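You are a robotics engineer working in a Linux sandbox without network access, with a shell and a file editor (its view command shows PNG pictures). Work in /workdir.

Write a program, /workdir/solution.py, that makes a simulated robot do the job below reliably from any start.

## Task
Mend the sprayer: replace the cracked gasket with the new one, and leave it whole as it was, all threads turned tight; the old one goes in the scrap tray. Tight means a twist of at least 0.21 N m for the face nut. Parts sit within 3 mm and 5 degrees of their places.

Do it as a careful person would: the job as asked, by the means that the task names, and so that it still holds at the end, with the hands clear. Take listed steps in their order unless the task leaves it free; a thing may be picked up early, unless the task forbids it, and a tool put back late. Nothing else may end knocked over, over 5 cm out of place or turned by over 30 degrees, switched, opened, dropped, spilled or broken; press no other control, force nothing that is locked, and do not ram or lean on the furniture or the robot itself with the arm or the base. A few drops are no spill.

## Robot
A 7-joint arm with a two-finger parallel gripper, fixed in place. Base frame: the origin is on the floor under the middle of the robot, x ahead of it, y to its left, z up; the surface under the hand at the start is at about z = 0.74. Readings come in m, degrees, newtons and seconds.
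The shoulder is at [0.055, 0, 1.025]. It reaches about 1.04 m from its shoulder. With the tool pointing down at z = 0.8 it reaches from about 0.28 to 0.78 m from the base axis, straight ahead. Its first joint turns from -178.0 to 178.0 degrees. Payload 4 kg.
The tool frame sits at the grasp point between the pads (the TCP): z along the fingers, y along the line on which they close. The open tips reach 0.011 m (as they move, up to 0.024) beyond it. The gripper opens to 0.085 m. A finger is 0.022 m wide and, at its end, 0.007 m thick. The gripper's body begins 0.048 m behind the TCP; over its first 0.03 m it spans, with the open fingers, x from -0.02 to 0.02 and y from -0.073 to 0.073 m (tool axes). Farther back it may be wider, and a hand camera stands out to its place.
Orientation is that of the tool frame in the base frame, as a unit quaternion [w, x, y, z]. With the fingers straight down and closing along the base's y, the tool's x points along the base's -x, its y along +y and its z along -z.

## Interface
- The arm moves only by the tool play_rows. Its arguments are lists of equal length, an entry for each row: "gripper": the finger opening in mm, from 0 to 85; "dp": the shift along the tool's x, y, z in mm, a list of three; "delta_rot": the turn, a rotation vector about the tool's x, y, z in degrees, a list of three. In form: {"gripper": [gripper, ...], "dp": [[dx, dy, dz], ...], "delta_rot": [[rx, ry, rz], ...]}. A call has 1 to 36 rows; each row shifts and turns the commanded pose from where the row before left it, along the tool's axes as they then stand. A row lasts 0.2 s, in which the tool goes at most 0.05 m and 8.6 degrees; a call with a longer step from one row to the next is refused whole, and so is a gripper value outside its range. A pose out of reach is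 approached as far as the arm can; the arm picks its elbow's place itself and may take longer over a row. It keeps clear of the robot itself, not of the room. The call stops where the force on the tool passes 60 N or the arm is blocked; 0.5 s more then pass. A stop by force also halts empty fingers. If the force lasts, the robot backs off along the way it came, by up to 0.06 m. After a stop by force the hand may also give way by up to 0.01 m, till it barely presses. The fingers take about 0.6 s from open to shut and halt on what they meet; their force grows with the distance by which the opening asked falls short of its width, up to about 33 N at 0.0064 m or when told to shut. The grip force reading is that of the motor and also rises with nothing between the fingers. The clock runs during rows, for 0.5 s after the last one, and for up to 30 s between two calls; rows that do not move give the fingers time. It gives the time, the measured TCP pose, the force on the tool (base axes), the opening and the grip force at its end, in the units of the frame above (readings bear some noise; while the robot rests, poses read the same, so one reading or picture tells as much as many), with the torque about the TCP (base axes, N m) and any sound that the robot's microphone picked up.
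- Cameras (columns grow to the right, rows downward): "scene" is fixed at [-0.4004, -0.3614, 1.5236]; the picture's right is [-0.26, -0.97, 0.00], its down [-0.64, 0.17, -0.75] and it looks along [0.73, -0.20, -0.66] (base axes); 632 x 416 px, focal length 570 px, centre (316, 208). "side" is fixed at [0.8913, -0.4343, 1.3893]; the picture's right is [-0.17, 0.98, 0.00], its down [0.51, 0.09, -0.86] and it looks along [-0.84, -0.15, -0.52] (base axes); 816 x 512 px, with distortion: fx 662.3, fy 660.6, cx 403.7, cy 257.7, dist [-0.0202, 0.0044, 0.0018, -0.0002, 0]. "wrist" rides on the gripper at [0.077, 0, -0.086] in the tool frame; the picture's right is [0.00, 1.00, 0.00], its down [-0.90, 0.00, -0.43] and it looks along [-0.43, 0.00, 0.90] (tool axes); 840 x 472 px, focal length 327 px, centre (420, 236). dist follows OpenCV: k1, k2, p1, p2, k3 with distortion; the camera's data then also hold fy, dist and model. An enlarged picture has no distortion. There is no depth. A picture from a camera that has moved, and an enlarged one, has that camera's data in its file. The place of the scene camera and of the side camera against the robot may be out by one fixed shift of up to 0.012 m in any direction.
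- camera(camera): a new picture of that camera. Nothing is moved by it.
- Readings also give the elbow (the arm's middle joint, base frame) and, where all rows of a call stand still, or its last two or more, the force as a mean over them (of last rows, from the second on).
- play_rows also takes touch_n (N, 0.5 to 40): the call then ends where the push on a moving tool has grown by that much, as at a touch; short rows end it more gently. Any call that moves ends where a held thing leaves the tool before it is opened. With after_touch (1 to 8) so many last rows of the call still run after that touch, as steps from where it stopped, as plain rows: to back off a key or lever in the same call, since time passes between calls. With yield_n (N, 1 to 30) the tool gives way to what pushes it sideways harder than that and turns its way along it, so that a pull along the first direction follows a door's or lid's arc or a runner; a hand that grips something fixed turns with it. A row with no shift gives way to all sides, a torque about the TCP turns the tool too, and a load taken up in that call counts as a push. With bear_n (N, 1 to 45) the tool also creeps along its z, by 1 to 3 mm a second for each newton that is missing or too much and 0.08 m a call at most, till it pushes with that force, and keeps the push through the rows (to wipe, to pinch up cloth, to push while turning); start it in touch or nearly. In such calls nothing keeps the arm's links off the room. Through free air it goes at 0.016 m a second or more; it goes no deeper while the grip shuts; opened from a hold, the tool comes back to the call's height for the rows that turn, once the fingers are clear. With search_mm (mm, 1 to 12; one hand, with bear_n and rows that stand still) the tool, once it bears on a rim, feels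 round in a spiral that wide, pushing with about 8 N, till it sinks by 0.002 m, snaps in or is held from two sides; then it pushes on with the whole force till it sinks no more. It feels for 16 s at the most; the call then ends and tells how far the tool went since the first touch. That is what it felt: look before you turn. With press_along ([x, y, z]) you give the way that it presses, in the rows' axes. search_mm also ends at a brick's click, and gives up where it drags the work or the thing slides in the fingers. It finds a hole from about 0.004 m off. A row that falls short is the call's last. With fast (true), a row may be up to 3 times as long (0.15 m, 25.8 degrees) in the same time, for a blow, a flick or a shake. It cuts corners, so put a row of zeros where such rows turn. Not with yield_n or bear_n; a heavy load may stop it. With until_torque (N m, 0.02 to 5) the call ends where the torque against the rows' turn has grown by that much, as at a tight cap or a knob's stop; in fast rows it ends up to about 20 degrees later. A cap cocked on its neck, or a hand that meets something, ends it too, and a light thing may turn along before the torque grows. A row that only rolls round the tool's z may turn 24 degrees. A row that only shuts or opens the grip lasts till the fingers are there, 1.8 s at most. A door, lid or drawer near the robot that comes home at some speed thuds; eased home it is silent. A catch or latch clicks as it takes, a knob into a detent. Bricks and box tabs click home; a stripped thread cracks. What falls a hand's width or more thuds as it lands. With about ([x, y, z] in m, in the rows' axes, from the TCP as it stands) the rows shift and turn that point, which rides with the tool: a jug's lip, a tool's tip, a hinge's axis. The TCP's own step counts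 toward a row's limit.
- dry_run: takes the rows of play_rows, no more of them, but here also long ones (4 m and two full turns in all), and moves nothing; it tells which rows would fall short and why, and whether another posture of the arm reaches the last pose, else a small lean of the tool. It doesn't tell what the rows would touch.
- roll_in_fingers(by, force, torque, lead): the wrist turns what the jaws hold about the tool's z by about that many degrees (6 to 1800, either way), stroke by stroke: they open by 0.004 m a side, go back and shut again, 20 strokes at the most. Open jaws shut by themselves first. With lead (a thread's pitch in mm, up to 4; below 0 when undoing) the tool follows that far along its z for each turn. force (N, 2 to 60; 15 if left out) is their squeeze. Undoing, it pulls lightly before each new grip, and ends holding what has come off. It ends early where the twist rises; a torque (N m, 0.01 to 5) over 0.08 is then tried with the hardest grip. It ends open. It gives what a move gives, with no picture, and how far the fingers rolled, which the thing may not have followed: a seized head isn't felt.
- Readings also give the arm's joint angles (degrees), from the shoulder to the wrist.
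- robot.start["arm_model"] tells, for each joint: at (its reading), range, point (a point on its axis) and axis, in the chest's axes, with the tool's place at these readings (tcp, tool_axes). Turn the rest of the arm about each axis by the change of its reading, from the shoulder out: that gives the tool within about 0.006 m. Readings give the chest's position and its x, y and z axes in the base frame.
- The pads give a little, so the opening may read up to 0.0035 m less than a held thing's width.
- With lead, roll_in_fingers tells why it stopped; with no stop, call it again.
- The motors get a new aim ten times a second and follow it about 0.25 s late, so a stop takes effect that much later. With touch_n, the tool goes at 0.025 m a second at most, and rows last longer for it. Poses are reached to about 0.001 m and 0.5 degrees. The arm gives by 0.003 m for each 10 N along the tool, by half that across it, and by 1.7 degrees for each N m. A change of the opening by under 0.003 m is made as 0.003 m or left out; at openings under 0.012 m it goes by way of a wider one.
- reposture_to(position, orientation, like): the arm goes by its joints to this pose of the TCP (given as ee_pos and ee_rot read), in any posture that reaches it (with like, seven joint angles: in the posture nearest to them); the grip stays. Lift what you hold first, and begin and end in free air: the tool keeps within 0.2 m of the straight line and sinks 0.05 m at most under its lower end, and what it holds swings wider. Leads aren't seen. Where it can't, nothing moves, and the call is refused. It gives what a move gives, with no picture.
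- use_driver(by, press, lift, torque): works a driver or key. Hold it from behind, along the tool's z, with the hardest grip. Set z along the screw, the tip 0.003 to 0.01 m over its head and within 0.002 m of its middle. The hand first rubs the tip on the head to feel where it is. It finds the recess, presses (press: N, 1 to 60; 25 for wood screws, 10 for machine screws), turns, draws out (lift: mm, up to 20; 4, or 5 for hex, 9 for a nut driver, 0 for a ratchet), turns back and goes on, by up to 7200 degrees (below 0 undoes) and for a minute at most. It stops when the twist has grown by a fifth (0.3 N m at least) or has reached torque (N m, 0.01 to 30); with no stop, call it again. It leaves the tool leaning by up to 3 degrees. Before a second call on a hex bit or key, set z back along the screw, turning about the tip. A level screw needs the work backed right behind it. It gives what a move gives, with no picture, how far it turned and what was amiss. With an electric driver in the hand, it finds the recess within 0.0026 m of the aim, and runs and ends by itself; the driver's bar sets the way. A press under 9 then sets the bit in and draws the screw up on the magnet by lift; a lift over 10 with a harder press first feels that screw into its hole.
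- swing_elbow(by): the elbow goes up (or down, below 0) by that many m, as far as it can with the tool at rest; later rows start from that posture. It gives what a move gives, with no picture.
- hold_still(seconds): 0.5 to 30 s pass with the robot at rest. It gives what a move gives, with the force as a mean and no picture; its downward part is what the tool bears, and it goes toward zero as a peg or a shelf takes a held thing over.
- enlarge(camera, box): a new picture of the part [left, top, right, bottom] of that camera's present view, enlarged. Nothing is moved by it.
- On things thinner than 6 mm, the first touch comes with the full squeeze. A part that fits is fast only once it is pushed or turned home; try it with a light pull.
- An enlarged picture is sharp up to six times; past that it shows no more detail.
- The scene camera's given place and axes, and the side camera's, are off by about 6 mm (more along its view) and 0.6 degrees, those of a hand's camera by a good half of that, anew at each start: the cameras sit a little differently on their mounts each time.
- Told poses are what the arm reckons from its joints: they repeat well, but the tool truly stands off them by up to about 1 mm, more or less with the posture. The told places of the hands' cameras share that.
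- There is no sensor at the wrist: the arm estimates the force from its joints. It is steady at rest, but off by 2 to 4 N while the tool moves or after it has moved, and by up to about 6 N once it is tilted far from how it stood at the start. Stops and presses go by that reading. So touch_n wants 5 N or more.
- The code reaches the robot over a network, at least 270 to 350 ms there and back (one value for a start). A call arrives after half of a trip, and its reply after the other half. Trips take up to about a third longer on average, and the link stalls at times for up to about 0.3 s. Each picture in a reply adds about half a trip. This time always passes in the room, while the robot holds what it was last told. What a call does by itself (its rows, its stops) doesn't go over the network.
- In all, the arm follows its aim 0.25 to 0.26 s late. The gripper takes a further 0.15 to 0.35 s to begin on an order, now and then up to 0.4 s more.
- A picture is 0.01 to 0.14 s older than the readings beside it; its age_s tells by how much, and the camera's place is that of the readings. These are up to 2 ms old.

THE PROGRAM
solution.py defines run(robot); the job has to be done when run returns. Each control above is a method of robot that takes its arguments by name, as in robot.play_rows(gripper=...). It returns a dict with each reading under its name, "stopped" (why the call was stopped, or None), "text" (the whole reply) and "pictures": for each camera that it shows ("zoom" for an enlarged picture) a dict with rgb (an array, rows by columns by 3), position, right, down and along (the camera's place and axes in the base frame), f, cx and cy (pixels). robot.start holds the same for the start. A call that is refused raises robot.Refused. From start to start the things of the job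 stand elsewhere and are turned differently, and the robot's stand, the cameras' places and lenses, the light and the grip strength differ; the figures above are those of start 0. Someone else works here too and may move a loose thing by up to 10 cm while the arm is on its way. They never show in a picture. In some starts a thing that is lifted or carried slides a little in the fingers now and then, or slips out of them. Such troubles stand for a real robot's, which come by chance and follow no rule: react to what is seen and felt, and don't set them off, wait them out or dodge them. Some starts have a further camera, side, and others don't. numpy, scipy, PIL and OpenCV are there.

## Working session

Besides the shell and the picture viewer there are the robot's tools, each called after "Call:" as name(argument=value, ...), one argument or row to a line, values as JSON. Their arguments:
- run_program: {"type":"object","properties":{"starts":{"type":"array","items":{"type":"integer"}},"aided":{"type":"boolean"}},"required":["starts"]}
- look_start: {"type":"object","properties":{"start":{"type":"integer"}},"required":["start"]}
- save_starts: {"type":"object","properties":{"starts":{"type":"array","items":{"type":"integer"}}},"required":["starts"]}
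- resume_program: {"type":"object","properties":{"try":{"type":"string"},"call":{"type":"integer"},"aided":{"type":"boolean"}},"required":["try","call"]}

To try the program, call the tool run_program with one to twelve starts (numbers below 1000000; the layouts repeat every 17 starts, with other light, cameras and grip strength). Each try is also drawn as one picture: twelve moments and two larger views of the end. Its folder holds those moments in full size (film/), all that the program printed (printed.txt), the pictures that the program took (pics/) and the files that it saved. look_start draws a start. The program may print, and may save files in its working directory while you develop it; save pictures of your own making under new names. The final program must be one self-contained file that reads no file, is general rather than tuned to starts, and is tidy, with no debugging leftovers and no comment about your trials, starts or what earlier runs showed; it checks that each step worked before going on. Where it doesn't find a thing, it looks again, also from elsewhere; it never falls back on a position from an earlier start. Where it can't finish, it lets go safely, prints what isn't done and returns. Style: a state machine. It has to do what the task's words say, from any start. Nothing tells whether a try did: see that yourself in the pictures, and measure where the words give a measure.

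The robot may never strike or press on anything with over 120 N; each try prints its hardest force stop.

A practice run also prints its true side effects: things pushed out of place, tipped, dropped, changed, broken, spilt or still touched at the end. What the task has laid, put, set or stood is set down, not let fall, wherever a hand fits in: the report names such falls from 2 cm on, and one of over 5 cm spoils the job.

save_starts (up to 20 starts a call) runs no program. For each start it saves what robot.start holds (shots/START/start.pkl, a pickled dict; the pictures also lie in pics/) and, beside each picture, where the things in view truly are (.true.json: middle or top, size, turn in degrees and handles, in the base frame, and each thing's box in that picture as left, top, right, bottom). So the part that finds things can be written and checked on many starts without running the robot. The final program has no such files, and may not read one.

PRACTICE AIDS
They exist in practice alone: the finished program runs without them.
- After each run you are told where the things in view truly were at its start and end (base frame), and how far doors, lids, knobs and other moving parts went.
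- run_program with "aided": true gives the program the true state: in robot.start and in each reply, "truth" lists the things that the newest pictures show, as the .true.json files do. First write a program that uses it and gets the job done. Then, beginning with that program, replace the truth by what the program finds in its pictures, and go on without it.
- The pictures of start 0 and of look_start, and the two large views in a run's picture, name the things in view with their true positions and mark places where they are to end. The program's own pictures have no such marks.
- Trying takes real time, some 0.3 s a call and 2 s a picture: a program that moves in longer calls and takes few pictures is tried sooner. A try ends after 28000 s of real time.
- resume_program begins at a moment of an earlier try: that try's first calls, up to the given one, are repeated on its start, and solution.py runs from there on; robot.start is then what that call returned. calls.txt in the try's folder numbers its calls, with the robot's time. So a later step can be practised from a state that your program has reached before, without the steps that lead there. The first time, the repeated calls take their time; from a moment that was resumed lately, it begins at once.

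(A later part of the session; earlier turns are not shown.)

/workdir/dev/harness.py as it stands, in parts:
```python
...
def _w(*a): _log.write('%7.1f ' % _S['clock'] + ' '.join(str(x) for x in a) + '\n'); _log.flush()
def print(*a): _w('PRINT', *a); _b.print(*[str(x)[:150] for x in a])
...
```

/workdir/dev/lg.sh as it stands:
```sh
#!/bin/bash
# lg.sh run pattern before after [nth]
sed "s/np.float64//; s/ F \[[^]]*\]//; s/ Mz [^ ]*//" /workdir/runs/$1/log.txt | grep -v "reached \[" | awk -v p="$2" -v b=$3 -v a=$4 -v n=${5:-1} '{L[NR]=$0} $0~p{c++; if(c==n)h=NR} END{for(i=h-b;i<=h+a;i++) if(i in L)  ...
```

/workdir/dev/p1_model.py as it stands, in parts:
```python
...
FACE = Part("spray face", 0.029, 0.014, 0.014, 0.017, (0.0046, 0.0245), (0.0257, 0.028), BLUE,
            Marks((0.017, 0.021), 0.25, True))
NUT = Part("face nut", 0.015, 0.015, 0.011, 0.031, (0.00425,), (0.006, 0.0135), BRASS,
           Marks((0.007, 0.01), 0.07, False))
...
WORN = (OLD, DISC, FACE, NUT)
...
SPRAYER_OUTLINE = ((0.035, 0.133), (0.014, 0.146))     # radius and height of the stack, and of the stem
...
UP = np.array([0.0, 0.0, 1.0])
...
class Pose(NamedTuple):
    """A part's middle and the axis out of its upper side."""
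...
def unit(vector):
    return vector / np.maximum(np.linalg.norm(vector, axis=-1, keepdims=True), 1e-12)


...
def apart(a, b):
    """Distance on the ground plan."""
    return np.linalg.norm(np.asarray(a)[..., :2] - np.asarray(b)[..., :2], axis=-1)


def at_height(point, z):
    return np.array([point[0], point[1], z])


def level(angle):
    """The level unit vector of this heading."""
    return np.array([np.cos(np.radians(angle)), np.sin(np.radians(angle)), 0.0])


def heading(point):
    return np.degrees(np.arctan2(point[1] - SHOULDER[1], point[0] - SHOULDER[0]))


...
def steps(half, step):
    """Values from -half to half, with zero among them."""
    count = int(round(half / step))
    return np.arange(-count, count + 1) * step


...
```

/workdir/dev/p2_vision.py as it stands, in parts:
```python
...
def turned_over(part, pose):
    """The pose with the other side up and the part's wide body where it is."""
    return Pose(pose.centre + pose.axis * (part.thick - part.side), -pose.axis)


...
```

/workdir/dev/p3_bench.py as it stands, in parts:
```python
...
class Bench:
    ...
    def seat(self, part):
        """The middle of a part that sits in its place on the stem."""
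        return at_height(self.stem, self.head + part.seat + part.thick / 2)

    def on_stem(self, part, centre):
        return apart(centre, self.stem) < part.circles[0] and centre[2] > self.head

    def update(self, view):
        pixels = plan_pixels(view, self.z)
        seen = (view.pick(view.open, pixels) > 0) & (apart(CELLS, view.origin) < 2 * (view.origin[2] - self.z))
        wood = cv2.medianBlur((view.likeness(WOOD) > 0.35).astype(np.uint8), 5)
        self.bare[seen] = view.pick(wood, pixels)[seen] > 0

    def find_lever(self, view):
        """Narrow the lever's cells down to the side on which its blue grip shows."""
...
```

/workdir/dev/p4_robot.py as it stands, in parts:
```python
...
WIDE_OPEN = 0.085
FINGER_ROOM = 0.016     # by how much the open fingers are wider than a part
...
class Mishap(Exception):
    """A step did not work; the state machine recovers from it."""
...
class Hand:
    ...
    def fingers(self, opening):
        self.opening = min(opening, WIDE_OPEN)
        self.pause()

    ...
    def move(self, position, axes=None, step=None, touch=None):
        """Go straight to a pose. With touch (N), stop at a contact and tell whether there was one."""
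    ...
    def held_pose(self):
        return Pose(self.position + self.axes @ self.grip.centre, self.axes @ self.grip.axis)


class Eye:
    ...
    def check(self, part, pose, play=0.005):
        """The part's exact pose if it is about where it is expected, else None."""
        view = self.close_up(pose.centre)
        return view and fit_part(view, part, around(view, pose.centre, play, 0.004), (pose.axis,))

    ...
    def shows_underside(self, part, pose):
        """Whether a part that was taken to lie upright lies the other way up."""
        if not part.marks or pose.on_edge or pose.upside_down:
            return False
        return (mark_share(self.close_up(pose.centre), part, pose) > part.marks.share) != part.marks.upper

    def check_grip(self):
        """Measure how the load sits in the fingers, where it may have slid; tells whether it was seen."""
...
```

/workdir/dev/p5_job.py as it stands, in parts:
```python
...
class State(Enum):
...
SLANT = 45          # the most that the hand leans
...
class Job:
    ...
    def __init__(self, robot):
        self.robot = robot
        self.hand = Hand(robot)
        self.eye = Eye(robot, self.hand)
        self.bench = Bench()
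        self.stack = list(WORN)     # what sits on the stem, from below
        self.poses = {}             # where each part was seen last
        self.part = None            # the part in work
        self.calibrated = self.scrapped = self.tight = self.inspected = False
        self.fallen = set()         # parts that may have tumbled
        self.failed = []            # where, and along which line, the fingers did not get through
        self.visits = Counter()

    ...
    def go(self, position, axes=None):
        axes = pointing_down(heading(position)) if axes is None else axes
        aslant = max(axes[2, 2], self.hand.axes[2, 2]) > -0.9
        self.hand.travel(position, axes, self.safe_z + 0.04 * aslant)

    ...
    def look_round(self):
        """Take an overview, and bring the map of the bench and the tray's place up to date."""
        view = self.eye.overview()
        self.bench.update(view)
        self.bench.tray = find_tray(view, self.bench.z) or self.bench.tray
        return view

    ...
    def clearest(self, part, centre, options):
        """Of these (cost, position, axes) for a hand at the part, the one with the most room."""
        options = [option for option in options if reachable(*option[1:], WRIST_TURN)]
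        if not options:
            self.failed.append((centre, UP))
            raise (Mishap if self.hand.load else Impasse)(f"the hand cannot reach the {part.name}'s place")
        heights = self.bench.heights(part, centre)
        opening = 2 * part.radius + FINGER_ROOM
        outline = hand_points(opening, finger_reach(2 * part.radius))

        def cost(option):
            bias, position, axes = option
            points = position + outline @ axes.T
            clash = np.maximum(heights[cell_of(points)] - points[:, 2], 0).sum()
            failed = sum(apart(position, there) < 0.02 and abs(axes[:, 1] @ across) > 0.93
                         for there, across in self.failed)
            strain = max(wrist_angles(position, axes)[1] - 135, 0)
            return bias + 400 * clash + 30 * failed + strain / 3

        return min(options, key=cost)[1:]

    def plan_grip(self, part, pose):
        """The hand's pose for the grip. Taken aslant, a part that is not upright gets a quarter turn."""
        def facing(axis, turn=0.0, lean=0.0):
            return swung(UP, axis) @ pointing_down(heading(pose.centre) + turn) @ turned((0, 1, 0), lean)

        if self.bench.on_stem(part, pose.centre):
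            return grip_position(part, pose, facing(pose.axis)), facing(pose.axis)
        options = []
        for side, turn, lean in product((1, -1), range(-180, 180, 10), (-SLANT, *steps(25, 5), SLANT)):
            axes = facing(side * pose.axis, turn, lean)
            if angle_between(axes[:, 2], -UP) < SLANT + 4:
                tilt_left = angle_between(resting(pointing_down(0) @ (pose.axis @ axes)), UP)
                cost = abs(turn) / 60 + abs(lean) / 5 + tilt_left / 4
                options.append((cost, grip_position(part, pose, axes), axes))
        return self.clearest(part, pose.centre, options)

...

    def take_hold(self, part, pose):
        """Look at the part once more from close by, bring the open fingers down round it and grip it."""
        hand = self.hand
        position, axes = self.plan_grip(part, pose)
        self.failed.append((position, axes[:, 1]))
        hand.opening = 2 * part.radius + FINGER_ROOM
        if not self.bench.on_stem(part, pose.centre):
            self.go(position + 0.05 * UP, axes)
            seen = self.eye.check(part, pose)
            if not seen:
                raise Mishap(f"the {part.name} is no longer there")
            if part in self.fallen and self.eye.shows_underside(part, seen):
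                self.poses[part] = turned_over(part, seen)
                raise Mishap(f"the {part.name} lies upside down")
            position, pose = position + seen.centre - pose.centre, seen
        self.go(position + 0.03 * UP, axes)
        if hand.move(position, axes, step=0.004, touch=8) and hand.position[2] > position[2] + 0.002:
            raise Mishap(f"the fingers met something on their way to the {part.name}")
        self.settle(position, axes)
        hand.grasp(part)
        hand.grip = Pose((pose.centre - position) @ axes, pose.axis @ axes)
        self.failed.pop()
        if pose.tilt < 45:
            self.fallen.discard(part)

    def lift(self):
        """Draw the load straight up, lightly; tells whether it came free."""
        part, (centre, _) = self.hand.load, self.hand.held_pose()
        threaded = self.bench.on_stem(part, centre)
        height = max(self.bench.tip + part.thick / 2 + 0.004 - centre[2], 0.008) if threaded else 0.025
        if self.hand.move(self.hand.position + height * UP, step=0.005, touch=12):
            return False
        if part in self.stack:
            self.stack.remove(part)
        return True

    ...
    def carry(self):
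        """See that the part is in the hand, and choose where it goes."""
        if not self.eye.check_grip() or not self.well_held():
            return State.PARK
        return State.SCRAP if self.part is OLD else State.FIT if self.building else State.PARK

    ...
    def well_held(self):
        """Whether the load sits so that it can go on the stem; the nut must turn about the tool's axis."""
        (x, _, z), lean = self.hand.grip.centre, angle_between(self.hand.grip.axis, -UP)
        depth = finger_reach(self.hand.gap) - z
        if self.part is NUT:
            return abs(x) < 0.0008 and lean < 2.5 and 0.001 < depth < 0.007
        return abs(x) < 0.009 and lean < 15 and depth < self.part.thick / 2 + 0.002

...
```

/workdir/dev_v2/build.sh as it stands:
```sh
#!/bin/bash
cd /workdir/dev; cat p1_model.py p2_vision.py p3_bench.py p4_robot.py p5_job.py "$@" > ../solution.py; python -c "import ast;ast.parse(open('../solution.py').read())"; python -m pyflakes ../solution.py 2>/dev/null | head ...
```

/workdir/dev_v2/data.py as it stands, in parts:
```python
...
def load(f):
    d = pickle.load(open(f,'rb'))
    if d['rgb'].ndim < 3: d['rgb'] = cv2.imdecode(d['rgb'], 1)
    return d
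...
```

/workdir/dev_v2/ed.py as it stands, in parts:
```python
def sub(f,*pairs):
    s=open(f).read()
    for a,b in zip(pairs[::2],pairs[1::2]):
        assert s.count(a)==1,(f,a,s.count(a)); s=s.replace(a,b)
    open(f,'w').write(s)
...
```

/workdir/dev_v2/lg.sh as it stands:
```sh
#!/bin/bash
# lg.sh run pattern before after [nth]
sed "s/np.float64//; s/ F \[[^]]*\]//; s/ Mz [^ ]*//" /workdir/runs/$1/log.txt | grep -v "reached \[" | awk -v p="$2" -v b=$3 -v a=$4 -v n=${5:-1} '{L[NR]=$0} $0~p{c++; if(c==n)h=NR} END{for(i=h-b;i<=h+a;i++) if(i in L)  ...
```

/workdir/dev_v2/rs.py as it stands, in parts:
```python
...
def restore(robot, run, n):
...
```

Call:
run_program(
  starts=[44,50,51,52,53,54,55,56,57,58,59,60],
  aided=true,
)

```text
start 44: the program ran to its end; ended at 888 s after 274 calls; force stops 0; side effects: none; picture: runs/034_start44/film.png
truly, at the start (base frame, m): new gasket middle [0.149, -0.503, 0.76], turned 141.0 degrees; flow disc middle [0.3, -0.615, 0.852], turned -180.0 degrees; spray face middle [0.3, -0.615, 0.864], turned -180.0 degrees; face nut middle [0.3, -0.615, 0.878], turned -180.0 degrees; cracked gasket middle [0.3, -0.615, 0.844], turned -180.0 degrees; scrap top [0.025, -0.691, 0.744], turned -152.0 degrees; gasket peg middle [0.149, -0.503, 0.753], turned 141.0 degrees
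truly, at the end (base frame, m): new gasket middle [0.301, -0.615, 0.844], turned 152.0 degrees; flow disc middle [0.3, -0.616, 0.852], turned -179.0 degrees; spray face middle [0.301, -0.615, 0.864], turned 179.0 degrees; face nut middle [0.3, -0.615, 0.878], turned 9.0 degrees; cracked gasket middle [0.025, -0.69, 0.748], turned 156.0 degrees; scrap top [0.025, -0.691, 0.744], turned -152.0 degrees; scrap tray middle [0.025, -0.691, 0.752], turned -152.0 degrees; gasket peg middle [0.149, -0.503, 0.753], turned 141.0 degrees; leaflet middle [0.404, -0.797, 0.873], turned -170.0 degrees
TIGHTEN: the nut bears 0.67 N m
Done: the sprayer is mended.

start 50: the program ran to its end; ended at 878 s after 287 calls; force stops 0; side effects: none; picture: runs/034_start50/film.png
truly, at the start (base frame, m): new gasket middle [0.19, -0.532, 0.76], turned -157.0 degrees; flow disc middle [0.3, -0.615, 0.852], turned -180.0 degrees; spray face middle [0.3, -0.615, 0.864], turned -180.0 degrees; face nut middle [0.3, -0.615, 0.878], turned -180.0 degrees; cracked gasket middle [0.3, -0.615, 0.844], turned -180.0 degrees; scrap top [0.047, -0.713, 0.744], turned -160.0 degrees; gasket peg middle [0.19, -0.532, 0.753], turned -157.0 degrees
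truly, at the end (base frame, m): new gasket middle [0.3, -0.615, 0.844], turned -150.0 degrees; flow disc middle [0.3, -0.615, 0.852], turned -180.0 degrees; spray face middle [0.301, -0.615, 0.864], turned 179.0 degrees; face nut middle [0.3, -0.615, 0.878], turned -10.0 degrees; cracked gasket middle [0.046, -0.713, 0.748], turned 158.0 degrees; scrap top [0.047, -0.713, 0.744], turned -160.0 degrees; scrap tray middle [0.047, -0.713, 0.752], turned -160.0 degrees; gasket peg middle [0.19, -0.532, 0.753], turned -157.0 degrees; leaflet middle [0.397, -0.866, 0.873], turned 171.0 degrees
PICK: the spray face slipped out of the fingers
TIGHTEN: the nut bears 0.60 N m
Done: the sprayer is mended.

start 51: the program ran to its end; ended at 830 s after 270 calls; force stops 0; side effects: none; picture: runs/034_start51/film.png
truly, at the start (base frame, m): new gasket middle [0.174, -0.493, 0.76], turned -171.0 degrees; flow disc middle [0.3, -0.615, 0.852], turned -180.0 degrees; spray face middle [0.3, -0.615, 0.864], turned -180.0 degrees; face nut middle [0.3, -0.615, 0.878], turned -180.0 degrees; cracked gasket middle [0.3, -0.615, 0.844], turned -180.0 degrees; scrap top [0.08, -0.679, 0.744], turned 171.0 degrees
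truly, at the end (base frame, m): new gasket middle [0.3, -0.615, 0.844], turned -163.0 degrees; flow disc middle [0.301, -0.615, 0.852], turned 179.0 degrees; spray face middle [0.301, -0.615, 0.864], turned 179.0 degrees; face nut middle [0.3, -0.615, 0.878], turned -173.0 degrees; cracked gasket middle [0.076, -0.681, 0.748], turned 161.0 degrees; scrap top [0.08, -0.679, 0.744], turned 171.0 degrees; scrap tray middle [0.08, -0.679, 0.752], turned 171.0 degrees; leaflet middle [0.249, -0.9, 0.873], turned 179.0 degrees; gasket peg middle [0.174, -0.493, 0.753], turned -171.0 degrees
TIGHTEN: the nut bears 0.63 N m
Done: the sprayer is mended.

start 52: the program ran to its end; ended at 608 s after 186 calls; force stops 0; side effects: none; picture: runs/034_start52/film.png
truly, at the start (base frame, m): new gasket middle [0.096, -0.495, 0.76], turned 157.0 degrees; flow disc middle [0.3, -0.615, 0.852], turned -180.0 degrees; spray face middle [0.3, -0.615, 0.864], turned -180.0 degrees; face nut middle [0.3, -0.615, 0.878], turned -180.0 degrees; cracked gasket middle [0.3, -0.615, 0.844], turned -180.0 degrees; scrap top [0.058, -0.707, 0.744], turned -163.0 degrees; gasket peg middle [0.096, -0.495, 0.753], turned 157.0 degrees
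truly, at the end (base frame, m): new gasket middle [0.096, -0.495, 0.76], turned 157.0 degrees; flow disc middle [0.3, -0.615, 0.852], turned -180.0 degrees; spray face middle [0.3, -0.615, 0.864], turned -160.0 degrees; face nut middle [0.343, -0.613, 0.755], turned 164.0 degrees; cracked gasket middle [0.3, -0.614, 0.844], turned -180.0 degrees; scrap top [0.058, -0.707, 0.744], turned -163.0 degrees; leaflet middle [0.272, -0.935, 0.873], turned 177.0 degrees; gasket peg middle [0.096, -0.495, 0.753], turned 157.0 degrees; scrap tray middle [0.058, -0.707, 0.752], turned -163.0 degrees
PARK: the face nut slipped out of the fingers
PICK: the face nut is no longer there
PICK: the face nut is no longer there
PICK: the face nut is no longer there
PICK: the face nut is no longer there
PICK: the face nut is no longer there
PICK: the face nut is no longer there
PICK: the face nut is no longer there
PICK: the face nut is no longer there
PICK: the hand met something on its way down
PICK: the face nut is no longer there
PICK: the face nut is no longer there
PICK: the hand met something on its way down
PICK: the face nut is no longer there
PICK: the face nut is no longer there
PICK: the hand met something on its way down
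FIND: too many attempts have failed
Not done: the cracked gasket is not in the scrap tray; the new gasket is not fitted; the flow disc is not fitted; the spray face is not fitted; the fa

start 53: the program ran to its end; ended at 821 s after 270 calls; force stops 0; side effects: none; picture: runs/034_start53/film.png
truly, at the start (base frame, m): new gasket middle [0.043, -0.556, 0.76], turned 168.0 degrees; spray face middle [0.25, -0.615, 0.864], turned -180.0 degrees; face nut middle [0.25, -0.615, 0.878], turned -180.0 degrees; cracked gasket middle [0.25, -0.615, 0.844], turned -180.0 degrees; scrap top [0.015, -0.722, 0.744], turned 175.0 degrees; gasket peg middle [0.043, -0.556, 0.753], turned 168.0 degrees
truly, at the end (base frame, m): new gasket middle [0.25, -0.616, 0.844], turned -174.0 degrees; flow disc middle [0.25, -0.615, 0.852], turned 178.0 degrees; spray face middle [0.249, -0.615, 0.864], turned -180.0 degrees; face nut middle [0.25, -0.615, 0.878], turned -8.0 degrees; cracked gasket middle [0.015, -0.723, 0.748], turned 115.0 degrees; scrap top [0.015, -0.722, 0.744], turned 175.0 degrees; scrap tray middle [0.015, -0.722, 0.752], turned 175.0 degrees; gasket peg middle [0.043, -0.556, 0.753], turned 168.0 degrees; leaflet middle [0.337, -0.864, 0.873], turned 172.0 degrees
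TIGHTEN: the nut bears 0.60 N m
Done: the sprayer is mended.

start 54: the program ran to its end; ended at 936 s after 305 calls; force stops 0; side effects: none; picture: runs/034_start54/film.png
truly, at the start (base frame, m): new gasket middle [0.267, -0.503, 0.76], turned -176.0 degrees; flow disc middle [0.35, -0.615, 0.852], turned -180.0 degrees; spray face middle [0.35, -0.615, 0.864], turned -180.0 degrees; face nut middle [0.35, -0.615, 0.878], turned -180.0 degrees; cracked gasket middle [0.35, -0.615, 0.844], turned -180.0 degrees; scrap top [0.179, -0.649, 0.744], turned 163.0 degrees
truly, at the end (base frame, m): new gasket middle [0.35, -0.615, 0.844], turned -173.0 degrees; flow disc middle [0.351, -0.615, 0.852], turned -154.0 degrees; spray face middle [0.351, -0.615, 0.864], turned 179.0 degrees; face nut middle [0.35, -0.615, 0.878], turned 171.0 degrees; cracked gasket middle [0.178, -0.649, 0.748], turned 166.0 degrees; scrap top [0.18, -0.649, 0.744], turned 163.0 degrees; scrap tray middle [0.18, -0.649, 0.752], turned 163.0 degrees; leaflet middle [0.273, -0.883, 0.873], turned -175.0 degrees; gasket peg middle [0.267, -0.503, 0.753], turned -176.0 degrees
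FIT: the flow disc slipped out of the fingers
TIGHTEN: the nut bears 0.74 N m
Done: the sprayer is mended.

start 55: the program ran to its end; ended at 846 s after 272 calls; force stops 0; side effects: none; picture: runs/034_start55/film.png
truly, at the start (base frame, m): new gasket middle [0.186, -0.565, 0.76], turned 160.0 degrees; flow disc middle [0.35, -0.615, 0.852], turned -180.0 degrees; spray face middle [0.35, -0.615, 0.864], turned -180.0 degrees; face nut middle [0.35, -0.615, 0.878], turned -180.0 degrees; cracked gasket middle [0.35, -0.615, 0.844], turned -180.0 degrees; scrap top [0.081, -0.702, 0.744], turned -178.0 degrees; gasket peg middle [0.186, -0.565, 0.753], turned 160.0 degrees
truly, at the end (base frame, m): new gasket middle [0.35, -0.615, 0.844], turned 171.0 degrees; flow disc middle [0.351, -0.615, 0.852], turned 178.0 degrees; spray face middle [0.35, -0.614, 0.864], turned 179.0 degrees; face nut middle [0.35, -0.615, 0.878], turned 9.0 degrees; cracked gasket middle [0.083, -0.702, 0.748], turned 157.0 degrees; scrap top [0.082, -0.703, 0.744], turned -178.0 degrees; scrap tray middle [0.082, -0.703, 0.752], turned -178.0 degrees; leaflet middle [0.247, -0.901, 0.873], turned 176.0 degrees; gasket peg middle [0.186, -0.565, 0.753], turned 160.0 degrees
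TIGHTEN: the nut bears 0.69 N m
Done: the sprayer is mended.

start 56: the program ran to its end; ended at 827 s after 265 calls; force stops 0; side effects: none; picture: runs/034_start56/film.png
truly, at the start (base frame, m): new gasket middle [0.324, -0.481, 0.76], turned -115.0 degrees; flow disc middle [0.506, -0.506, 0.852], turned -135.0 degrees; spray face middle [0.506, -0.506, 0.864], turned -135.0 degrees; face nut middle [0.506, -0.506, 0.878], turned -135.0 degrees; cracked gasket middle [0.506, -0.506, 0.844], turned -135.0 degrees; scrap top [0.366, -0.69, 0.744], turned -109.0 degrees; gasket peg middle [0.324, -0.481, 0.753], turned -115.0 degrees
truly, at the end (base frame, m): new gasket middle [0.506, -0.505, 0.844], turned -103.0 degrees; flow disc middle [0.505, -0.505, 0.852], turned -137.0 degrees; spray face middle [0.506, -0.506, 0.864], turned -137.0 degrees; face nut middle [0.506, -0.506, 0.878], turned -121.0 degrees; cracked gasket middle [0.367, -0.691, 0.748], turned -122.0 degrees; scrap top [0.366, -0.69, 0.744], turned -109.0 degrees; scrap tray middle [0.366, -0.69, 0.752], turned -109.0 degrees; leaflet middle [0.598, -0.788, 0.873], turned -136.0 degrees; gasket peg middle [0.324, -0.481, 0.753], turned -115.0 degrees
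TIGHTEN: the nut bears 0.70 N m
Done: the sprayer is mended.

start 57: the program ran to its end; ended at 828 s after 272 calls; force stops 0; side effects: none; picture: runs/034_start57/film.png
truly, at the start (base frame, m): new gasket middle [0.032, -0.564, 0.76], turned -163.0 degrees; flow disc middle [0.3, -0.615, 0.852], turned -180.0 degrees; spray face middle [0.3, -0.615, 0.864], turned -180.0 degrees; face nut middle [0.3, -0.615, 0.878], turned -180.0 degrees; cracked gasket middle [0.3, -0.615, 0.844], turned -180.0 degrees; scrap top [0.07, -0.695, 0.744], turned 180.0 degrees
truly, at the end (base frame, m): new gasket middle [0.301, -0.615, 0.844], turned -141.0 degrees; flow disc middle [0.3, -0.616, 0.852], turned 179.0 degrees; spray face middle [0.3, -0.615, 0.864], turned -175.0 degrees; face nut middle [0.3, -0.615, 0.878], turned 166.0 degrees; cracked gasket middle [0.07, -0.697, 0.748], turned 160.0 degrees; scrap top [0.07, -0.695, 0.744], turned 180.0 degrees; scrap tray middle [0.07, -0.695, 0.752], turned 180.0 degrees; gasket peg middle [0.032, -0.564, 0.753], turned -163.0 degrees; leaflet middle [0.323, -0.873, 0.873], turned 177.0 degrees
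TIGHTEN: the nut bears 0.65 N m
Done: the sprayer is mended.

start 58: the program ran to its end; ended at 845 s after 277 calls; force stops 0; side effects: none; picture: runs/034_start58/film.png
truly, at the start (base frame, m): new gasket middle [0.13, -0.492, 0.76], turned 176.0 degrees; flow disc middle [0.2, -0.615, 0.852], turned -180.0 degrees; spray face middle [0.2, -0.615, 0.864], turned -180.0 degrees; face nut middle [0.2, -0.615, 0.878], turned -180.0 degrees; cracked gasket middle [0.2, -0.615, 0.844], turned -180.0 degrees; scrap top [-0.019, -0.642, 0.744], turned -173.0 degrees; gasket peg middle [0.13, -0.492, 0.753], turned 176.0 degrees
truly, at the end (base frame, m): new gasket middle [0.2, -0.615, 0.844], turned 179.0 degrees; flow disc middle [0.2, -0.614, 0.852], turned 177.0 degrees; spray face middle [0.2, -0.616, 0.864], turned -179.0 degrees; face nut middle [0.2, -0.615, 0.878], turned -1.0 degrees; cracked gasket middle [-0.02, -0.643, 0.748], turned 160.0 degrees; scrap top [-0.019, -0.643, 0.744], turned -173.0 degrees; scrap tray middle [-0.019, -0.643, 0.752], turned -173.0 degrees; gasket peg middle [0.13, -0.492, 0.753], turned 176.0 degrees; leaflet middle [0.111, -0.903, 0.873], turned -178.0 degrees
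TIGHTEN: the nut bears 0.52 N m
Done: the sprayer is mended.

start 59: the program ran to its end; ended at 845 s after 274 calls; force stops 0; side effects: none; picture: runs/034_start59/film.png
truly, at the start (base frame, m): new gasket middle [0.121, -0.527, 0.76], turned -165.0 degrees; flow disc middle [0.3, -0.615, 0.852], turned -180.0 degrees; spray face middle [0.3, -0.615, 0.864], turned -180.0 degrees; face nut middle [0.3, -0.615, 0.878], turned -180.0 degrees; cracked gasket middle [0.3, -0.615, 0.844], turned -180.0 degrees; scrap top [0.034, -0.69, 0.744], turned 164.0 degrees
truly, at the end (base frame, m): new gasket middle [0.3, -0.616, 0.844], turned -151.0 degrees; flow disc middle [0.3, -0.615, 0.852], turned 179.0 degrees; spray face middle [0.3, -0.616, 0.864], turned 178.0 degrees; face nut middle [0.3, -0.615, 0.878], turned 8.0 degrees; cracked gasket middle [0.033, -0.69, 0.748], turned 157.0 degrees; scrap top [0.034, -0.69, 0.744], turned 164.0 degrees; scrap tray middle [0.034, -0.69, 0.752], turned 164.0 degrees; gasket peg middle [0.121, -0.527, 0.753], turned -165.0 degrees; leaflet middle [0.424, -0.81, 0.873], turned -171.0 degrees
TIGHTEN: the nut bears 0.66 N m
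Done: the sprayer is mended.

start 60: the program ran to its end; ended at 864 s after 278 calls; force stops 0; side effects: none; picture: runs/034_start60/film.png
truly, at the start (base frame, m): new gasket middle [-0.005, -0.545, 0.76], turned 180.0 degrees; flow disc middle [0.2, -0.615, 0.852], turned -180.0 degrees; spray face middle [0.2, -0.615, 0.864], turned -180.0 degrees; face nut middle [0.2, -0.615, 0.878], turned -180.0 degrees; cracked gasket middle [0.2, -0.615, 0.844], turned -180.0 degrees; scrap top [0.01, -0.704, 0.744], turned -164.0 degrees; gasket peg middle [-0.005, -0.545, 0.753], turned 180.0 degrees
truly, at the end (base frame, m): new gasket middle [0.199, -0.615, 0.844], turned -162.0 degrees; flow disc middle [0.199, -0.615, 0.852], turned 178.0 degrees; spray face middle [0.2, -0.616, 0.864], turned 177.0 degrees; face nut middle [0.2, -0.615, 0.878], turned -2.0 degrees; cracked gasket middle [0.01, -0.705, 0.748], turned 162.0 degrees; scrap top [0.01, -0.704, 0.744], turned -164.0 degrees; scrap tray middle [0.01, -0.704, 0.752], turned -164.0 degrees; gasket peg middle [-0.006, -0.545, 0.753], turned 180.0 degrees; leaflet middle [0.244, -0.919, 0.873], turned -173.0 degrees
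TIGHTEN: the nut bears 0.75 N m
Done: the sprayer is mended.
```

```bash
cd /workdir/dev && W=210 ./lg.sh 034_start52 "slipped out" 8 62
```

```text
#33 roll 0 {'by': -1080, 'lead': (-1.25), 'force': 30, 'torque': 1.0} [300.2, -614.5, 911.9] j7 164.2 gap 27.8 37.4 fingers rolled: -720.0 / strokes: 5 / stopped: it has come off its thread and is still held
#34 play 2 {'touch_n': 12} [300.2, -614.8, 920.6] j7 164.5 gap 27.8 37.9 
STATE carry face nut
#35 enlarge [305, 180, 522, 396]
fit face nut ok e0.95 c0.96 t0.4 [300.8, -614.2, 898.6] err [0.8, 0.8, -0.4] tt 1 tool [-0.3, 0.0, 21.2] seat [0.2, 0.2, 20.4] 0.1s
STATE park face nut
#36 play 1  [300.2, -615.0, 925.2] j7 164.5 gap 27.8 37.7 
#37 play 20  [358.4, -543.0, 926.0] j7 72.9 gap 0.0 30.4 heard: thud / stopped in row 12: the held thing left the tool; the commanded pose is now the measured one
PRINT PARK: the face nut slipped out of the fingers
STATE recover face nut
#38 play 3  [358.5, -542.9, 926.0] j7 72.8 gap 46.2 0.1 
#39 play 1  [358.5, -542.9, 926.0] j7 72.8 gap 46.2 0.0 
#40 swin 0 {'by': 0.3} [358.5, -542.9, 926.0] j7 72.8 gap 46.2 0.0 out of reach, approached as far as the arm can: row 1
STATE find face nut
#41 play 11  [299.7, -615.3, 924.6] j7 5.1 gap 85.1 0.0 
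#42 enlarge [309, 158, 516, 364]
fit face nut NONE e0.35 c0.18 t6.7 [302.9, -619.6, 884.4] err [-40.1, -6.6, 129.4] tt 0  seat [2.3, -5.2, 6.2] 0.4s
fit face nut NONE e0.20 c0.21 t12.5 [298.3, -615.4, 881.6] err [-44.7, -2.4, 126.6] tt 0  seat [-2.3, -1.0, 3.4] 0.4s
#43 play 1  [300.6, -614.6, 925.7] j7 5.4 gap 85.1 0.0 
#44 camera 
#45 enlarge [292, 83, 445, 236]
fit face nut ok e0.94 c0.66 t0.7 [343.2, -613.3, 755.5] err [0.2, -0.3, 0.5] tt 0   0.2s
#46 enlarge [606, 75, 761, 230]
fit face nut NONE e0.14 c0.67 t2.6 [120.2, -719.1, 748.0] err [-222.8, -106.1, -7.0] tt 0   0.4s
fit face nut NONE e0.39 c0.84 t42.4 [152.3, -717.6, 779.5] err [-190.7, -104.6, 24.5] tt 0   0.8s
fit face nut NONE e0.22 c0.83 t94.3 [140.4, -721.8, 770.6] err [-202.6, -108.8, 15.6] tt 0   0.9s
#47 enlarge [697, 139, 840, 282]
fit face nut NONE e0.12 c0.49 t1.8 [-43.0, -691.3, 709.5] err [-386.0, -78.3, -45.5] tt 0   0.4s
fit face nut NONE e0.31 c0.84 t29.5 [31.9, -695.0, 771.8] err [-311.1, -82.0, 16.8] tt 0   0.8s
fit face nut NONE e0.26 c0.22 t88.8 [18.1, -674.8, 774.8] err [-324.9, -61.8, 19.8] tt 0   0.9s
#48 enlarge [358, 182, 493, 317]
fit face nut NONE e0.23 c0.53 t6.3 [270.9, -551.5, 743.3] err [-72.1, 61.5, -11.7] tt 0   0.5s
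fit face nut NONE e0.27 c0.64 t32.6 [266.7, -547.3, 732.4] err [-76.3, 65.7, -22.6] tt 0   0.8s
fit face nut ok e0.65 c0.95 t89.2 [279.5, -563.1, 761.1] err [-63.5, 49.9, 6.1] tt 0   0.9s
STATE pick face nut
#49 play 14  [347.3, -614.0, 924.2] j7 -109.4 gap 46.2 0.0 
#50 play 3 {'touch_n': 15} [347.3, -612.0, 827.7] j7 -110.7 gap 46.2 0.1 
#51 enlarge [339, 190, 491, 342]
fit face nut NONE e0.15 c0.00 t2.6 [339.8, -609.1, 747.4] err [-3.2, 3.9, -7.6] tt 0   0.4s
PRINT PICK: the face nut is no longer there
STATE recover face nut
#52 play 3  [347.7, -611.9, 828.0] j7 -110.7 gap 46.2 0.0 
#53 play 3  [347.9, -612.4, 925.9] j7 -109.8 gap 46.2 0.1 
#54 swin 0 {'by': 0.3} [347.6, -612.2, 925.1] j7 -110.1 gap 46.2 0.1 out of reach, approached as far as the arm can: row 1
STATE find face nut
#55 play 15  [342.1, -613.9, 924.9] j7 4.2 gap 85.1 0.1 
#56 camera 
#57 enlarge [363, 128, 468, 233]
fit face nut ok e0.98 c0.96 t1.0 [343.4, -613.0, 755.5] err [0.4, 0.0, 0.5] tt 0   0.1s
STATE pick face nut
#58 play 15  [346.3, -613.5, 925.3] j7 -109.9 gap 46.2 0.0 
#59 play 3 {'touch_n': 15} [348.8, -612.7, 827.6] j7 -111.2 gap 46.2 0.1 
#60 enlarge [340, 187, 493, 340]
fit face nut NONE e0.15 c0.00 t8.5 [340.0, -617.7, 749.1] err [-3.0, -4.7, -5.9] tt 0   0.4s
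PRINT PICK: the face nut is no longer there
STATE recover face nut
#61 play 3  [348.7, -612.8, 828.0] j7 -111.2 gap 46.2 0.2 
#62 play 3  [347.5, -613.3, 924.3] j7 -110.0 gap 46.2 0.1 
#63 swin 0 {'by': 0.3} [347.7, -612.9, 924.3] j7 -112.1 gap 46.2 0.1 out of reach, approached as far as the arm can: row 1
STATE find face nut
#64 play 15  [344.2, -613.6, 924.9] j7 1.0 gap 85.1 0.1 
#65 camera 
#66 enlarge [365, 128, 470, 233]
fit face nut ok e0.97 c0.95 t0.6 [343.3, -613.2, 755.3] err [0.3, -0.2, 0.3] tt 0   0.1s
STATE pick face nut
#67 play 15  [347.4, -613.3, 925.3] j7 -111.4 gap 46.2 0.1 
#68 play 3 {'touch_n': 15} [346.3, -612.7, 826.9] j7 -112.7 gap 46.2 0.0 
#69 enlarge [338, 192, 491, 344]
fit face nut NONE e0.18 c0.00 t8.8 [343.3, -615.5, 751.6] err [0.3, -2.5, -3.4] tt 0   0.4s
PRINT PICK: the face nut is no longer there
STATE recover face nut
```

View /workdir/runs/034_start52/film.png

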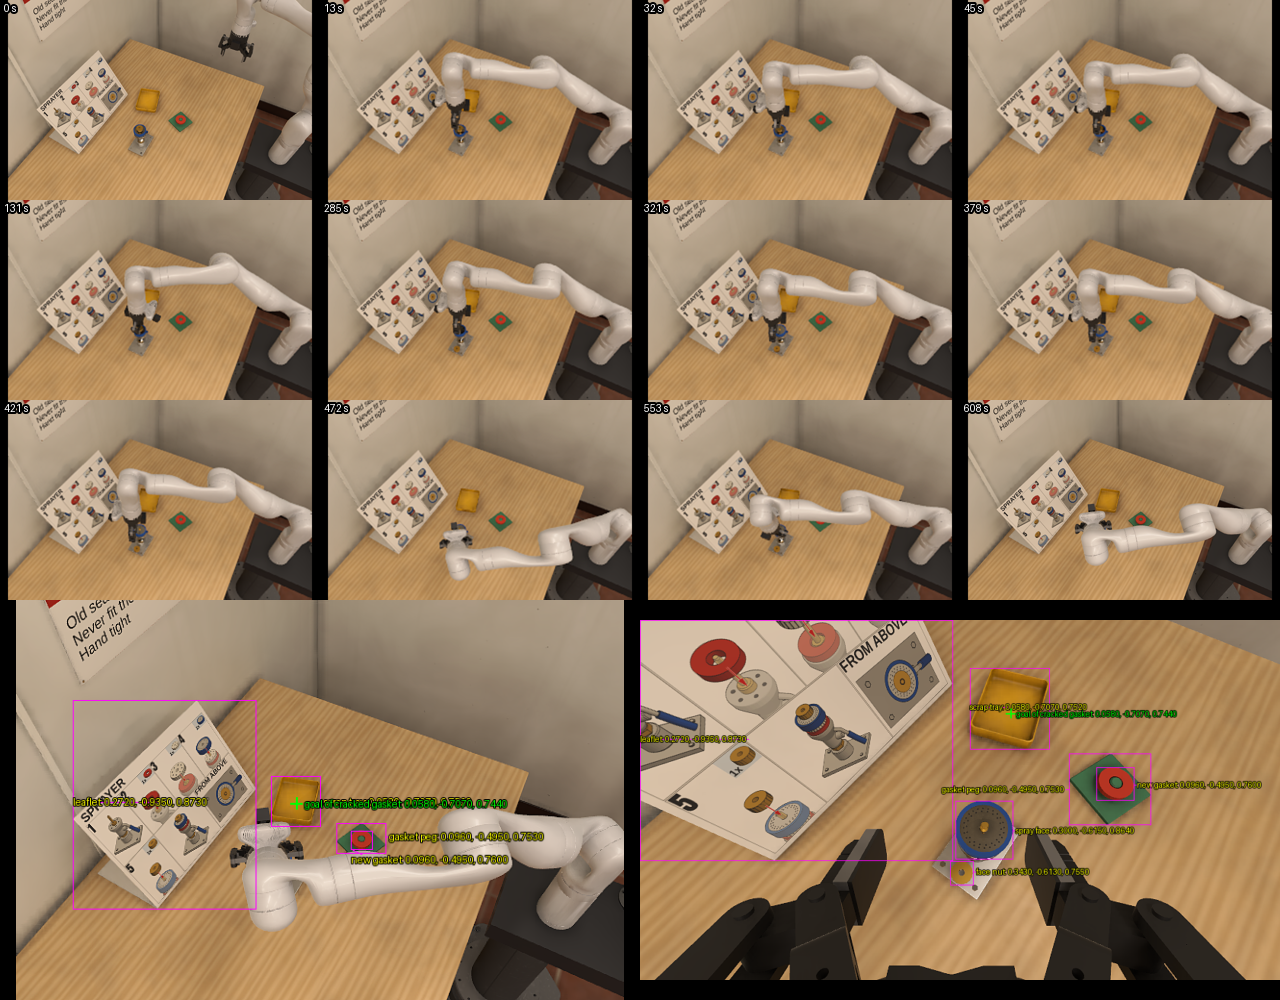

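```bash
cd /workdir/dev && cat data.py | head -40; python - <<'E'
import pickle,cv2,numpy as np
ims=[]
for n in (45,51,57):
    d=pickle.load(open('/workdir/runs/034_start52/v%03d.pkl'%n,'rb')); im=cv2.imdecode(d['rgb'],1)[...,::-1]
    print(n,np.round(d['position'],3),np.round(d['along'],2)); ims.append(cv2.resize(im,(int(im.shape[1]*400/im.shape[0]),400)))
cv2.imwrite('/tmp/a.png',np.hstack(ims))
E
grep -n "met something" -B4 /workdir/runs/034_start52/log.txt | cut -c1-200
```

```text
import pickle, cv2, glob, numpy as np
def load(f):
    d = pickle.load(open(f,'rb'))
    if d['rgb'].ndim < 3: d['rgb'] = cv2.imdecode(d['rgb'], 1)
    return d
def tr(d, name):
    for t in d.get('truth') or []:
        if t['name']==name: return t
def montage(ims, cols, w, h=None, labels=None, out='/tmp/a.png'):
    h = h or int(w*0.5625); cs=[]
    for i,im in enumerate(ims):
        if im.dtype!=np.uint8: im=np.clip(im,0,255).astype(np.uint8)
        if im.ndim==2: im=np.dstack([im]*3)
        s=min(w/im.shape[1],h/im.shape[0]); r=cv2.resize(im,None,fx=s,fy=s,interpolation=cv2.INTER_AREA if s<1 else cv2.INTER_LINEAR)
        c=np.zeros((h,w,3),np.uint8); c[:min(h,r.shape[0]),:min(w,r.shape[1])]=r[:h,:w]
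        if labels: cv2.putText(c,labels[i],(4,14),0,0.45,(0,0,0),3); cv2.putText(c,labels[i],(4,14),0,0.45,(255,255,255),1)
        cs.append(c)
    while len(cs)%cols: cs.append(np.zeros_like(cs[0]))
    cv2.imwrite(out,np.vstack([np.hstack(cs[i:i+cols]) for i in range(0,len(cs),cols)])[...,::-1])
45 [ 0.329 -0.686  1.011] [-0.16  0.4  -0.9 ]
51 [ 0.305 -0.612  0.934] [ 0.1  -0.01 -1.  ]
57 [ 0.375 -0.682  1.01 ] [-0.18  0.39 -0.9 ]
221-  459.3 STATE pick face nut
222-  463.1    #121 play 2  [343.2, -613.5, 965.1] j7 1.5 F [0.7, 1.2, -1.2] Mz -0.07 gap 46.2 0.0 
223-  466.5    #122 play 12  [351.8, -606.7, 965.3] j7 -92.9 F [3.2, 2.1, -0.7] Mz -0.1 gap 46.2 0.1 
224-  471.5    #123 play 4 {'touch_n': 15} [354.6, -605.6, 879.3] j7 -98.1 F [3.1, 4.1, 1.9] Mz -0.02 gap 46.2 0.8 stopped in row 3: TOUCH
225:  471.5 PRINT PICK: the hand met something on its way down
--
270-  524.3 STATE pick face nut
271-  527.6    #150 play 2  [343.0, -613.8, 965.2] j7 1.5 F [0.7, 1.9, -1.1] Mz 0.09 gap 46.2 0.0 
272-  530.9    #151 play 12  [352.1, -607.3, 965.0] j7 -92.4 F [2.9, 2.9, 1.3] Mz 0.13 gap 46.2 0.1 
273-  536.0    #152 play 4 {'touch_n': 15} [354.6, -604.9, 877.4] j7 -98.1 F [5.3, 4.8, 0.2] Mz -0.11 gap 46.2 0.7 stopped in row 3: TOUCH
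274:  536.0 PRINT PICK: the hand met something on its way down
--
319-  588.0 STATE pick face nut
320-  591.6    #179 play 1  [343.0, -613.3, 965.0] j7 -2.8 F [1.5, 1.5, -1.0] Mz -0.04 gap 46.2 0.2 
321-  594.8    #180 play 12  [351.8, -607.7, 964.9] j7 -99.5 F [1.8, 1.3, 1.6] Mz 0.01 gap 46.2 0.1 
322-  600.0    #181 play 4 {'touch_n': 15} [355.7, -606.3, 878.8] j7 -106.7 F [3.0, 2.1, -0.2] Mz -0.04 gap 46.2 0.1 stopped in row 3: TOUCH
323:  600.0 PRINT PICK: the hand met something on its way down
```

View /tmp/a.png

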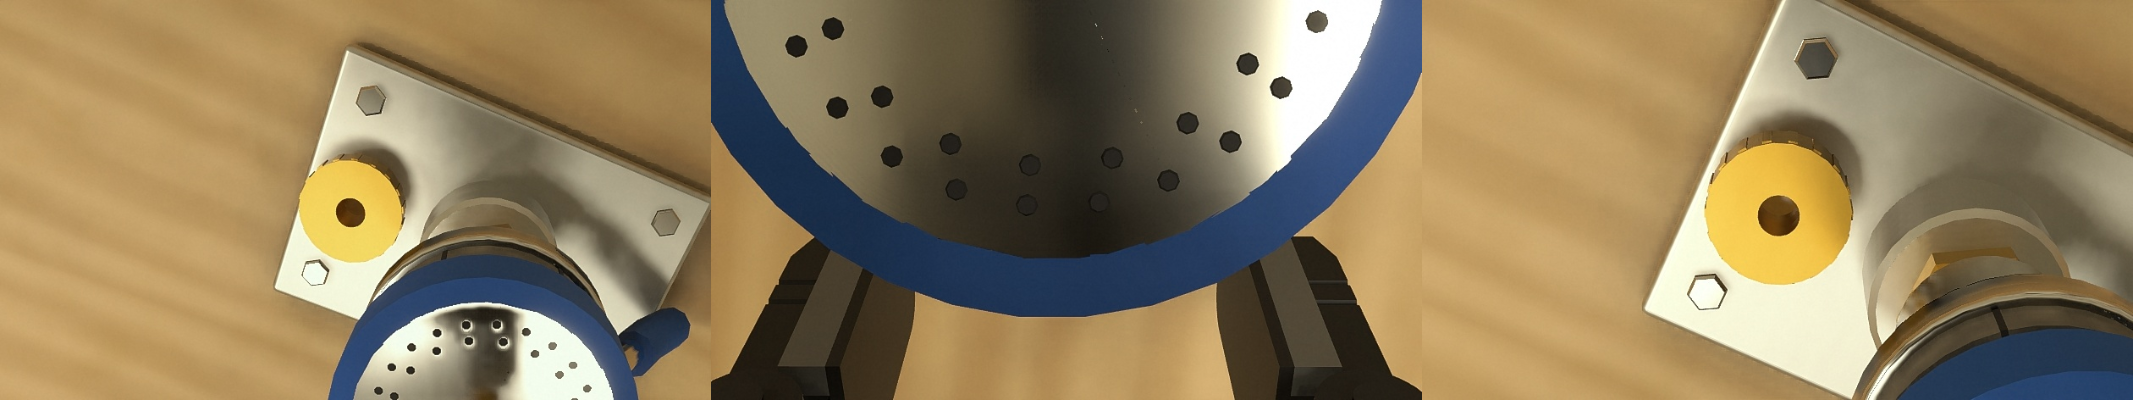

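```bash
cd /workdir/dev && cat > e2.py <<'E'
from ed import *
sub('p5_job.py',
'''            self.failed.append((centre, UP))
''','''            self.failed.append((centre, np.zeros((3, 3))))
''',
'''            failed = sum(apart(position, there) < 0.02 and abs(axes[:, 1] @ across) > 0.93
                         for there, across in self.failed)
''','''            failed = sum((np.abs((axes * tried).sum(0)) > 0.97).sum()
                         for there, tried in self.failed if apart(position, there) < 0.03)
''',
"30 * failed + strain / 3", "10 * failed + strain / 3",
"range(-180, 180, 10), (-SLANT, *steps(25, 5), SLANT)):", "range(-180, 180, 10), steps(SLANT, 5)):",
"cost = abs(turn) / 60 + abs(lean) / 5 + tilt_left / 4", "cost = abs(turn) / 60 + np.sqrt(abs(lean)) + tilt_left / 4",
'''        self.failed.append((position, axes[:, 1]))
        hand.opening = 2 * part.radius + FINGER_ROOM
        if not self.bench.on_stem(part, pose.centre):
            self.go(position + 0.05 * UP, axes)
            seen = self.eye.check(part, pose)
            if not seen:
                raise Mishap(f"the {part.name} is no longer there")
            if part in self.fallen and self.eye.shows_underside(part, seen):
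                self.poses[part] = turned_over(part, seen)
                raise Mishap(f"the {part.name} lies upside down")
            position, pose = position + seen.centre - pose.centre, seen
''','''        self.failed.append((position, axes))
        hand.opening = 2 * part.radius + FINGER_ROOM
        if self.bench.on_stem(part, pose.centre):
            self.fallen.discard(part)
        else:
            self.go(position + 0.05 * UP, axes)
            seen = self.look_again(part, pose)
            position, pose = position + seen.centre - pose.centre, seen
''',
'''        self.failed.pop()
        if pose.tilt < 45:
            self.fallen.discard(part)
''','''        self.failed.pop()
''',
'''    def take_hold(self, part, pose):
        """Look at the part once more from close by, bring the open fingers down round it and grip it."""
''','''    def look_again(self, part, pose):
        """From just over a loose part: its exact pose, and that it lies the way up it is taken to."""
        seen = self.eye.check(part, pose)
        if not seen and self.bench.overhang(part, pose.centre) > -0.02:
            return pose     # the sprayer hides it from here
        if not seen:
            raise Mishap(f"the {part.name} is no longer there")
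        if part in self.fallen and seen.tilt < 45:
            if self.eye.shows_underside(part, seen):
                self.poses[part] = turned_over(part, seen)
                raise Mishap(f"the {part.name} lies upside down")
            self.fallen.discard(part)
        return seen

    def take_hold(self, part, pose):
        """Bring the open fingers down round the part and grip it."""
''',
'''        """Draw the load straight up, lightly; tells whether it came free."""
        part, (centre, _) = self.hand.load, self.hand.held_pose()
        threaded = self.bench.on_stem(part, centre)
        height = max(self.bench.tip + part.thick / 2 + 0.004 - centre[2], 0.008) if threaded else 0.025
        if self.hand.move(self.hand.position + height * UP, step=0.005, touch=12):
            return False
''','''        """Draw the load lightly up, off the stem or out from under the head; tells whether it came free."""
        hand, bench = self.hand, self.bench
        part, (centre, _) = hand.load, hand.held_pose()
        if bench.on_stem(part, centre):
            shift = max(bench.tip + part.thick / 2 + 0.004 - centre[2], 0.008) * UP
        else:
            overhang = max(bench.overhang(part, centre), 0.0) * (centre[2] < bench.head)
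            shift = 0.025 * UP + overhang * unit(at_height(centre - bench.stem, 0.0))
        if hand.move(hand.position + shift, step=0.005, touch=12):
            return False
''',
'''        self.failed.append((position, axes[:, 1]))
        self.go(position + 0.035 * UP, axes)
''','''        self.failed.append((position, axes))
        self.go(position + 0.035 * UP, axes)
''',
'''        if not self.eye.check_grip() or not self.well_held():
            return State.PARK
        return State.SCRAP''','''        if not self.eye.check_grip() or not self.well_held() or (self.part.marks and self.part in self.fallen):
            return State.PARK
        return State.SCRAP''',
"        self.failed = []            # where, and along which line, the fingers did not get through",
"        self.failed = []            # poses of the hand that did not get through to a part or place")
sub('p3_bench.py',
'''    def update(self, view):''','''    def overhang(self, part, centre):
        """By how much the sprayer stands over a part that lies beside it; below zero if it is clear."""
        return SPRAYER_OUTLINE[0][0] + part.radius - apart(centre, self.stem)

    def update(self, view):''')
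E
python e2.py && cat > r52.py <<'E'
def run(robot):
    j = restore(robot, '034_start52', 36)
    j.hand.fingers(WIDE_OPEN); j.go(at_height(j.bench.stem - 0.06 * level(heading(j.bench.stem)), j.bench.z + 0.3)); j.bench.find_lever(j.look_round())
    j.poses.update({p: Pose(j.bench.seat(p), UP) for p in WORN}); j.stack.remove(NUT); j.part = NUT; j.fallen.add(NUT)
    j.survey = lambda: State.FIND
    n = j.next
    j.next = lambda: State.END if j.part is FACE else n()
    try: j.run()
    except Exception: _w(_tb.format_exc()); _b.print(_tb.format_exc()[-600:])
E
./build.sh harness.py rs.py r52.py
```

```text
1510 ../solution.py
```

Call:
resume_program(
  try="034_start52",
  call=37,
  aided=true,
)

```text
start 52: the program ran to its end; ended at 379 s after 53 calls; force stops 0; side effects: none; picture: runs/035_start52/film.png
truly, at the start (base frame, m): new gasket middle [0.096, -0.495, 0.76], turned 157.0 degrees; flow disc middle [0.3, -0.615, 0.852], turned -180.0 degrees; spray face middle [0.3, -0.615, 0.864], turned -180.0 degrees; face nut middle [0.3, -0.615, 0.878], turned -180.0 degrees; cracked gasket middle [0.3, -0.615, 0.844], turned -180.0 degrees; scrap top [0.058, -0.707, 0.744], turned -163.0 degrees; gasket peg middle [0.096, -0.495, 0.753], turned 157.0 degrees
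truly, at the end (base frame, m): new gasket middle [0.096, -0.495, 0.76], turned 157.0 degrees; flow disc middle [0.3, -0.615, 0.852], turned -180.0 degrees; spray face middle [0.382, -0.458, 0.747], turned -166.0 degrees; face nut middle [0.439, -0.535, 0.747], turned -77.0 degrees; cracked gasket middle [0.3, -0.615, 0.844], turned -180.0 degrees; scrap top [0.058, -0.707, 0.744], turned -163.0 degrees; gasket peg middle [0.096, -0.495, 0.753], turned 157.0 degrees
Not done: the cracked gasket is not in the scrap tray; the new gasket is not fitted; the flow disc is not fitted; the spray face is not fitted; the fa
```

```bash
cd /workdir/dev && W=170 ./lg.sh 035_start52 "STATE pick face nut" 0 32
```

```text
STATE pick face nut
#13 play 14  [348.6, -613.4, 925.3] j7 -109.5 gap 46.2 0.0 
#14 play 3 {'touch_n': 15} [346.5, -612.2, 825.8] j7 -110.4 gap 46.2 0.0 
#15 enlarge [338, 191, 492, 345]
fit face nut NONE e0.13 c0.00 t3.3 [343.1, -617.0, 750.0] err [0.1, -4.0, -5.0] tt 0   0.4s
#16 play 1 {'touch_n': 15} [346.7, -613.1, 807.4] j7 -111.2 gap 46.2 0.1 
#17 play 8 {'touch_n': 8} [346.8, -612.8, 777.0] j7 -111.4 gap 46.2 0.1 
#18 enlarge [287, 196, 538, 447]
#19 play 1  [347.9, -612.3, 777.7] j7 -111.5 gap 46.2 0.1 
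#20 play 3  [347.2, -612.7, 778.1] j7 -111.2 gap 27.8 37.6 
#21 play 6 {'touch_n': 12} [355.1, -612.0, 802.2] j7 -111.8 gap 27.8 37.5 
STATE carry face nut
#22 enlarge [308, 186, 519, 396]
fit face nut NONE e0.31 c0.12 t8.9 [349.1, -611.9, 783.9] err [-0.9, 1.1, 3.9] tt 0 tool [-0.2, 0.4, 19.3]  0.3s
fit face nut NONE e0.42 c0.37 t57.2 [350.8, -611.5, 802.2] err [0.8, 1.5, 22.2] tt 0 tool [4.5, 0.4, 1.5]  0.8s
STATE park face nut
#23 play 5  [354.6, -612.0, 924.2] j7 -110.1 gap 27.8 37.9 
#24 play 16  [438.7, -534.9, 924.5] j7 5.0 gap 27.8 37.6 
#25 camera 
#26 play 3  [435.6, -530.5, 925.4] j7 15.8 gap 27.8 37.6 
#27 play 5  [436.3, -531.5, 803.9] j7 20.4 gap 27.8 37.9 
#28 enlarge [308, 186, 519, 396]
fit face nut ok e0.97 c0.97 t0.6 [438.4, -534.4, 780.7] err [0.4, 0.6, -0.3] tt 1 tool [-3.5, 0.0, 22.8]  0.1s
#29 play 19 {'touch_n': 6} [436.4, -531.1, 770.1] j7 22.3 gap 27.8 38.3 stopped in row 19: TOUCH
#30 play 3  [436.5, -531.1, 770.1] j7 21.7 gap 44.0 0.0 
#31 play 2  [436.0, -530.3, 819.5] j7 19.5 gap 44.0 0.1 
#32 enlarge [340, 189, 492, 341]
fit face nut ok e0.96 c1.00 t0.7 [439.8, -533.7, 747.4] err [0.8, 1.3, 0.4] tt 0   0.1s
STATE next face nut
STATE find spray face
#33 play 3  [435.3, -530.9, 925.0] j7 15.1 gap 85.1 0.2 
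#34 play 4  [300.7, -615.8, 925.3] j7 9.1 gap 85.1 0.1 
#35 enlarge [321, 153, 509, 341]
```

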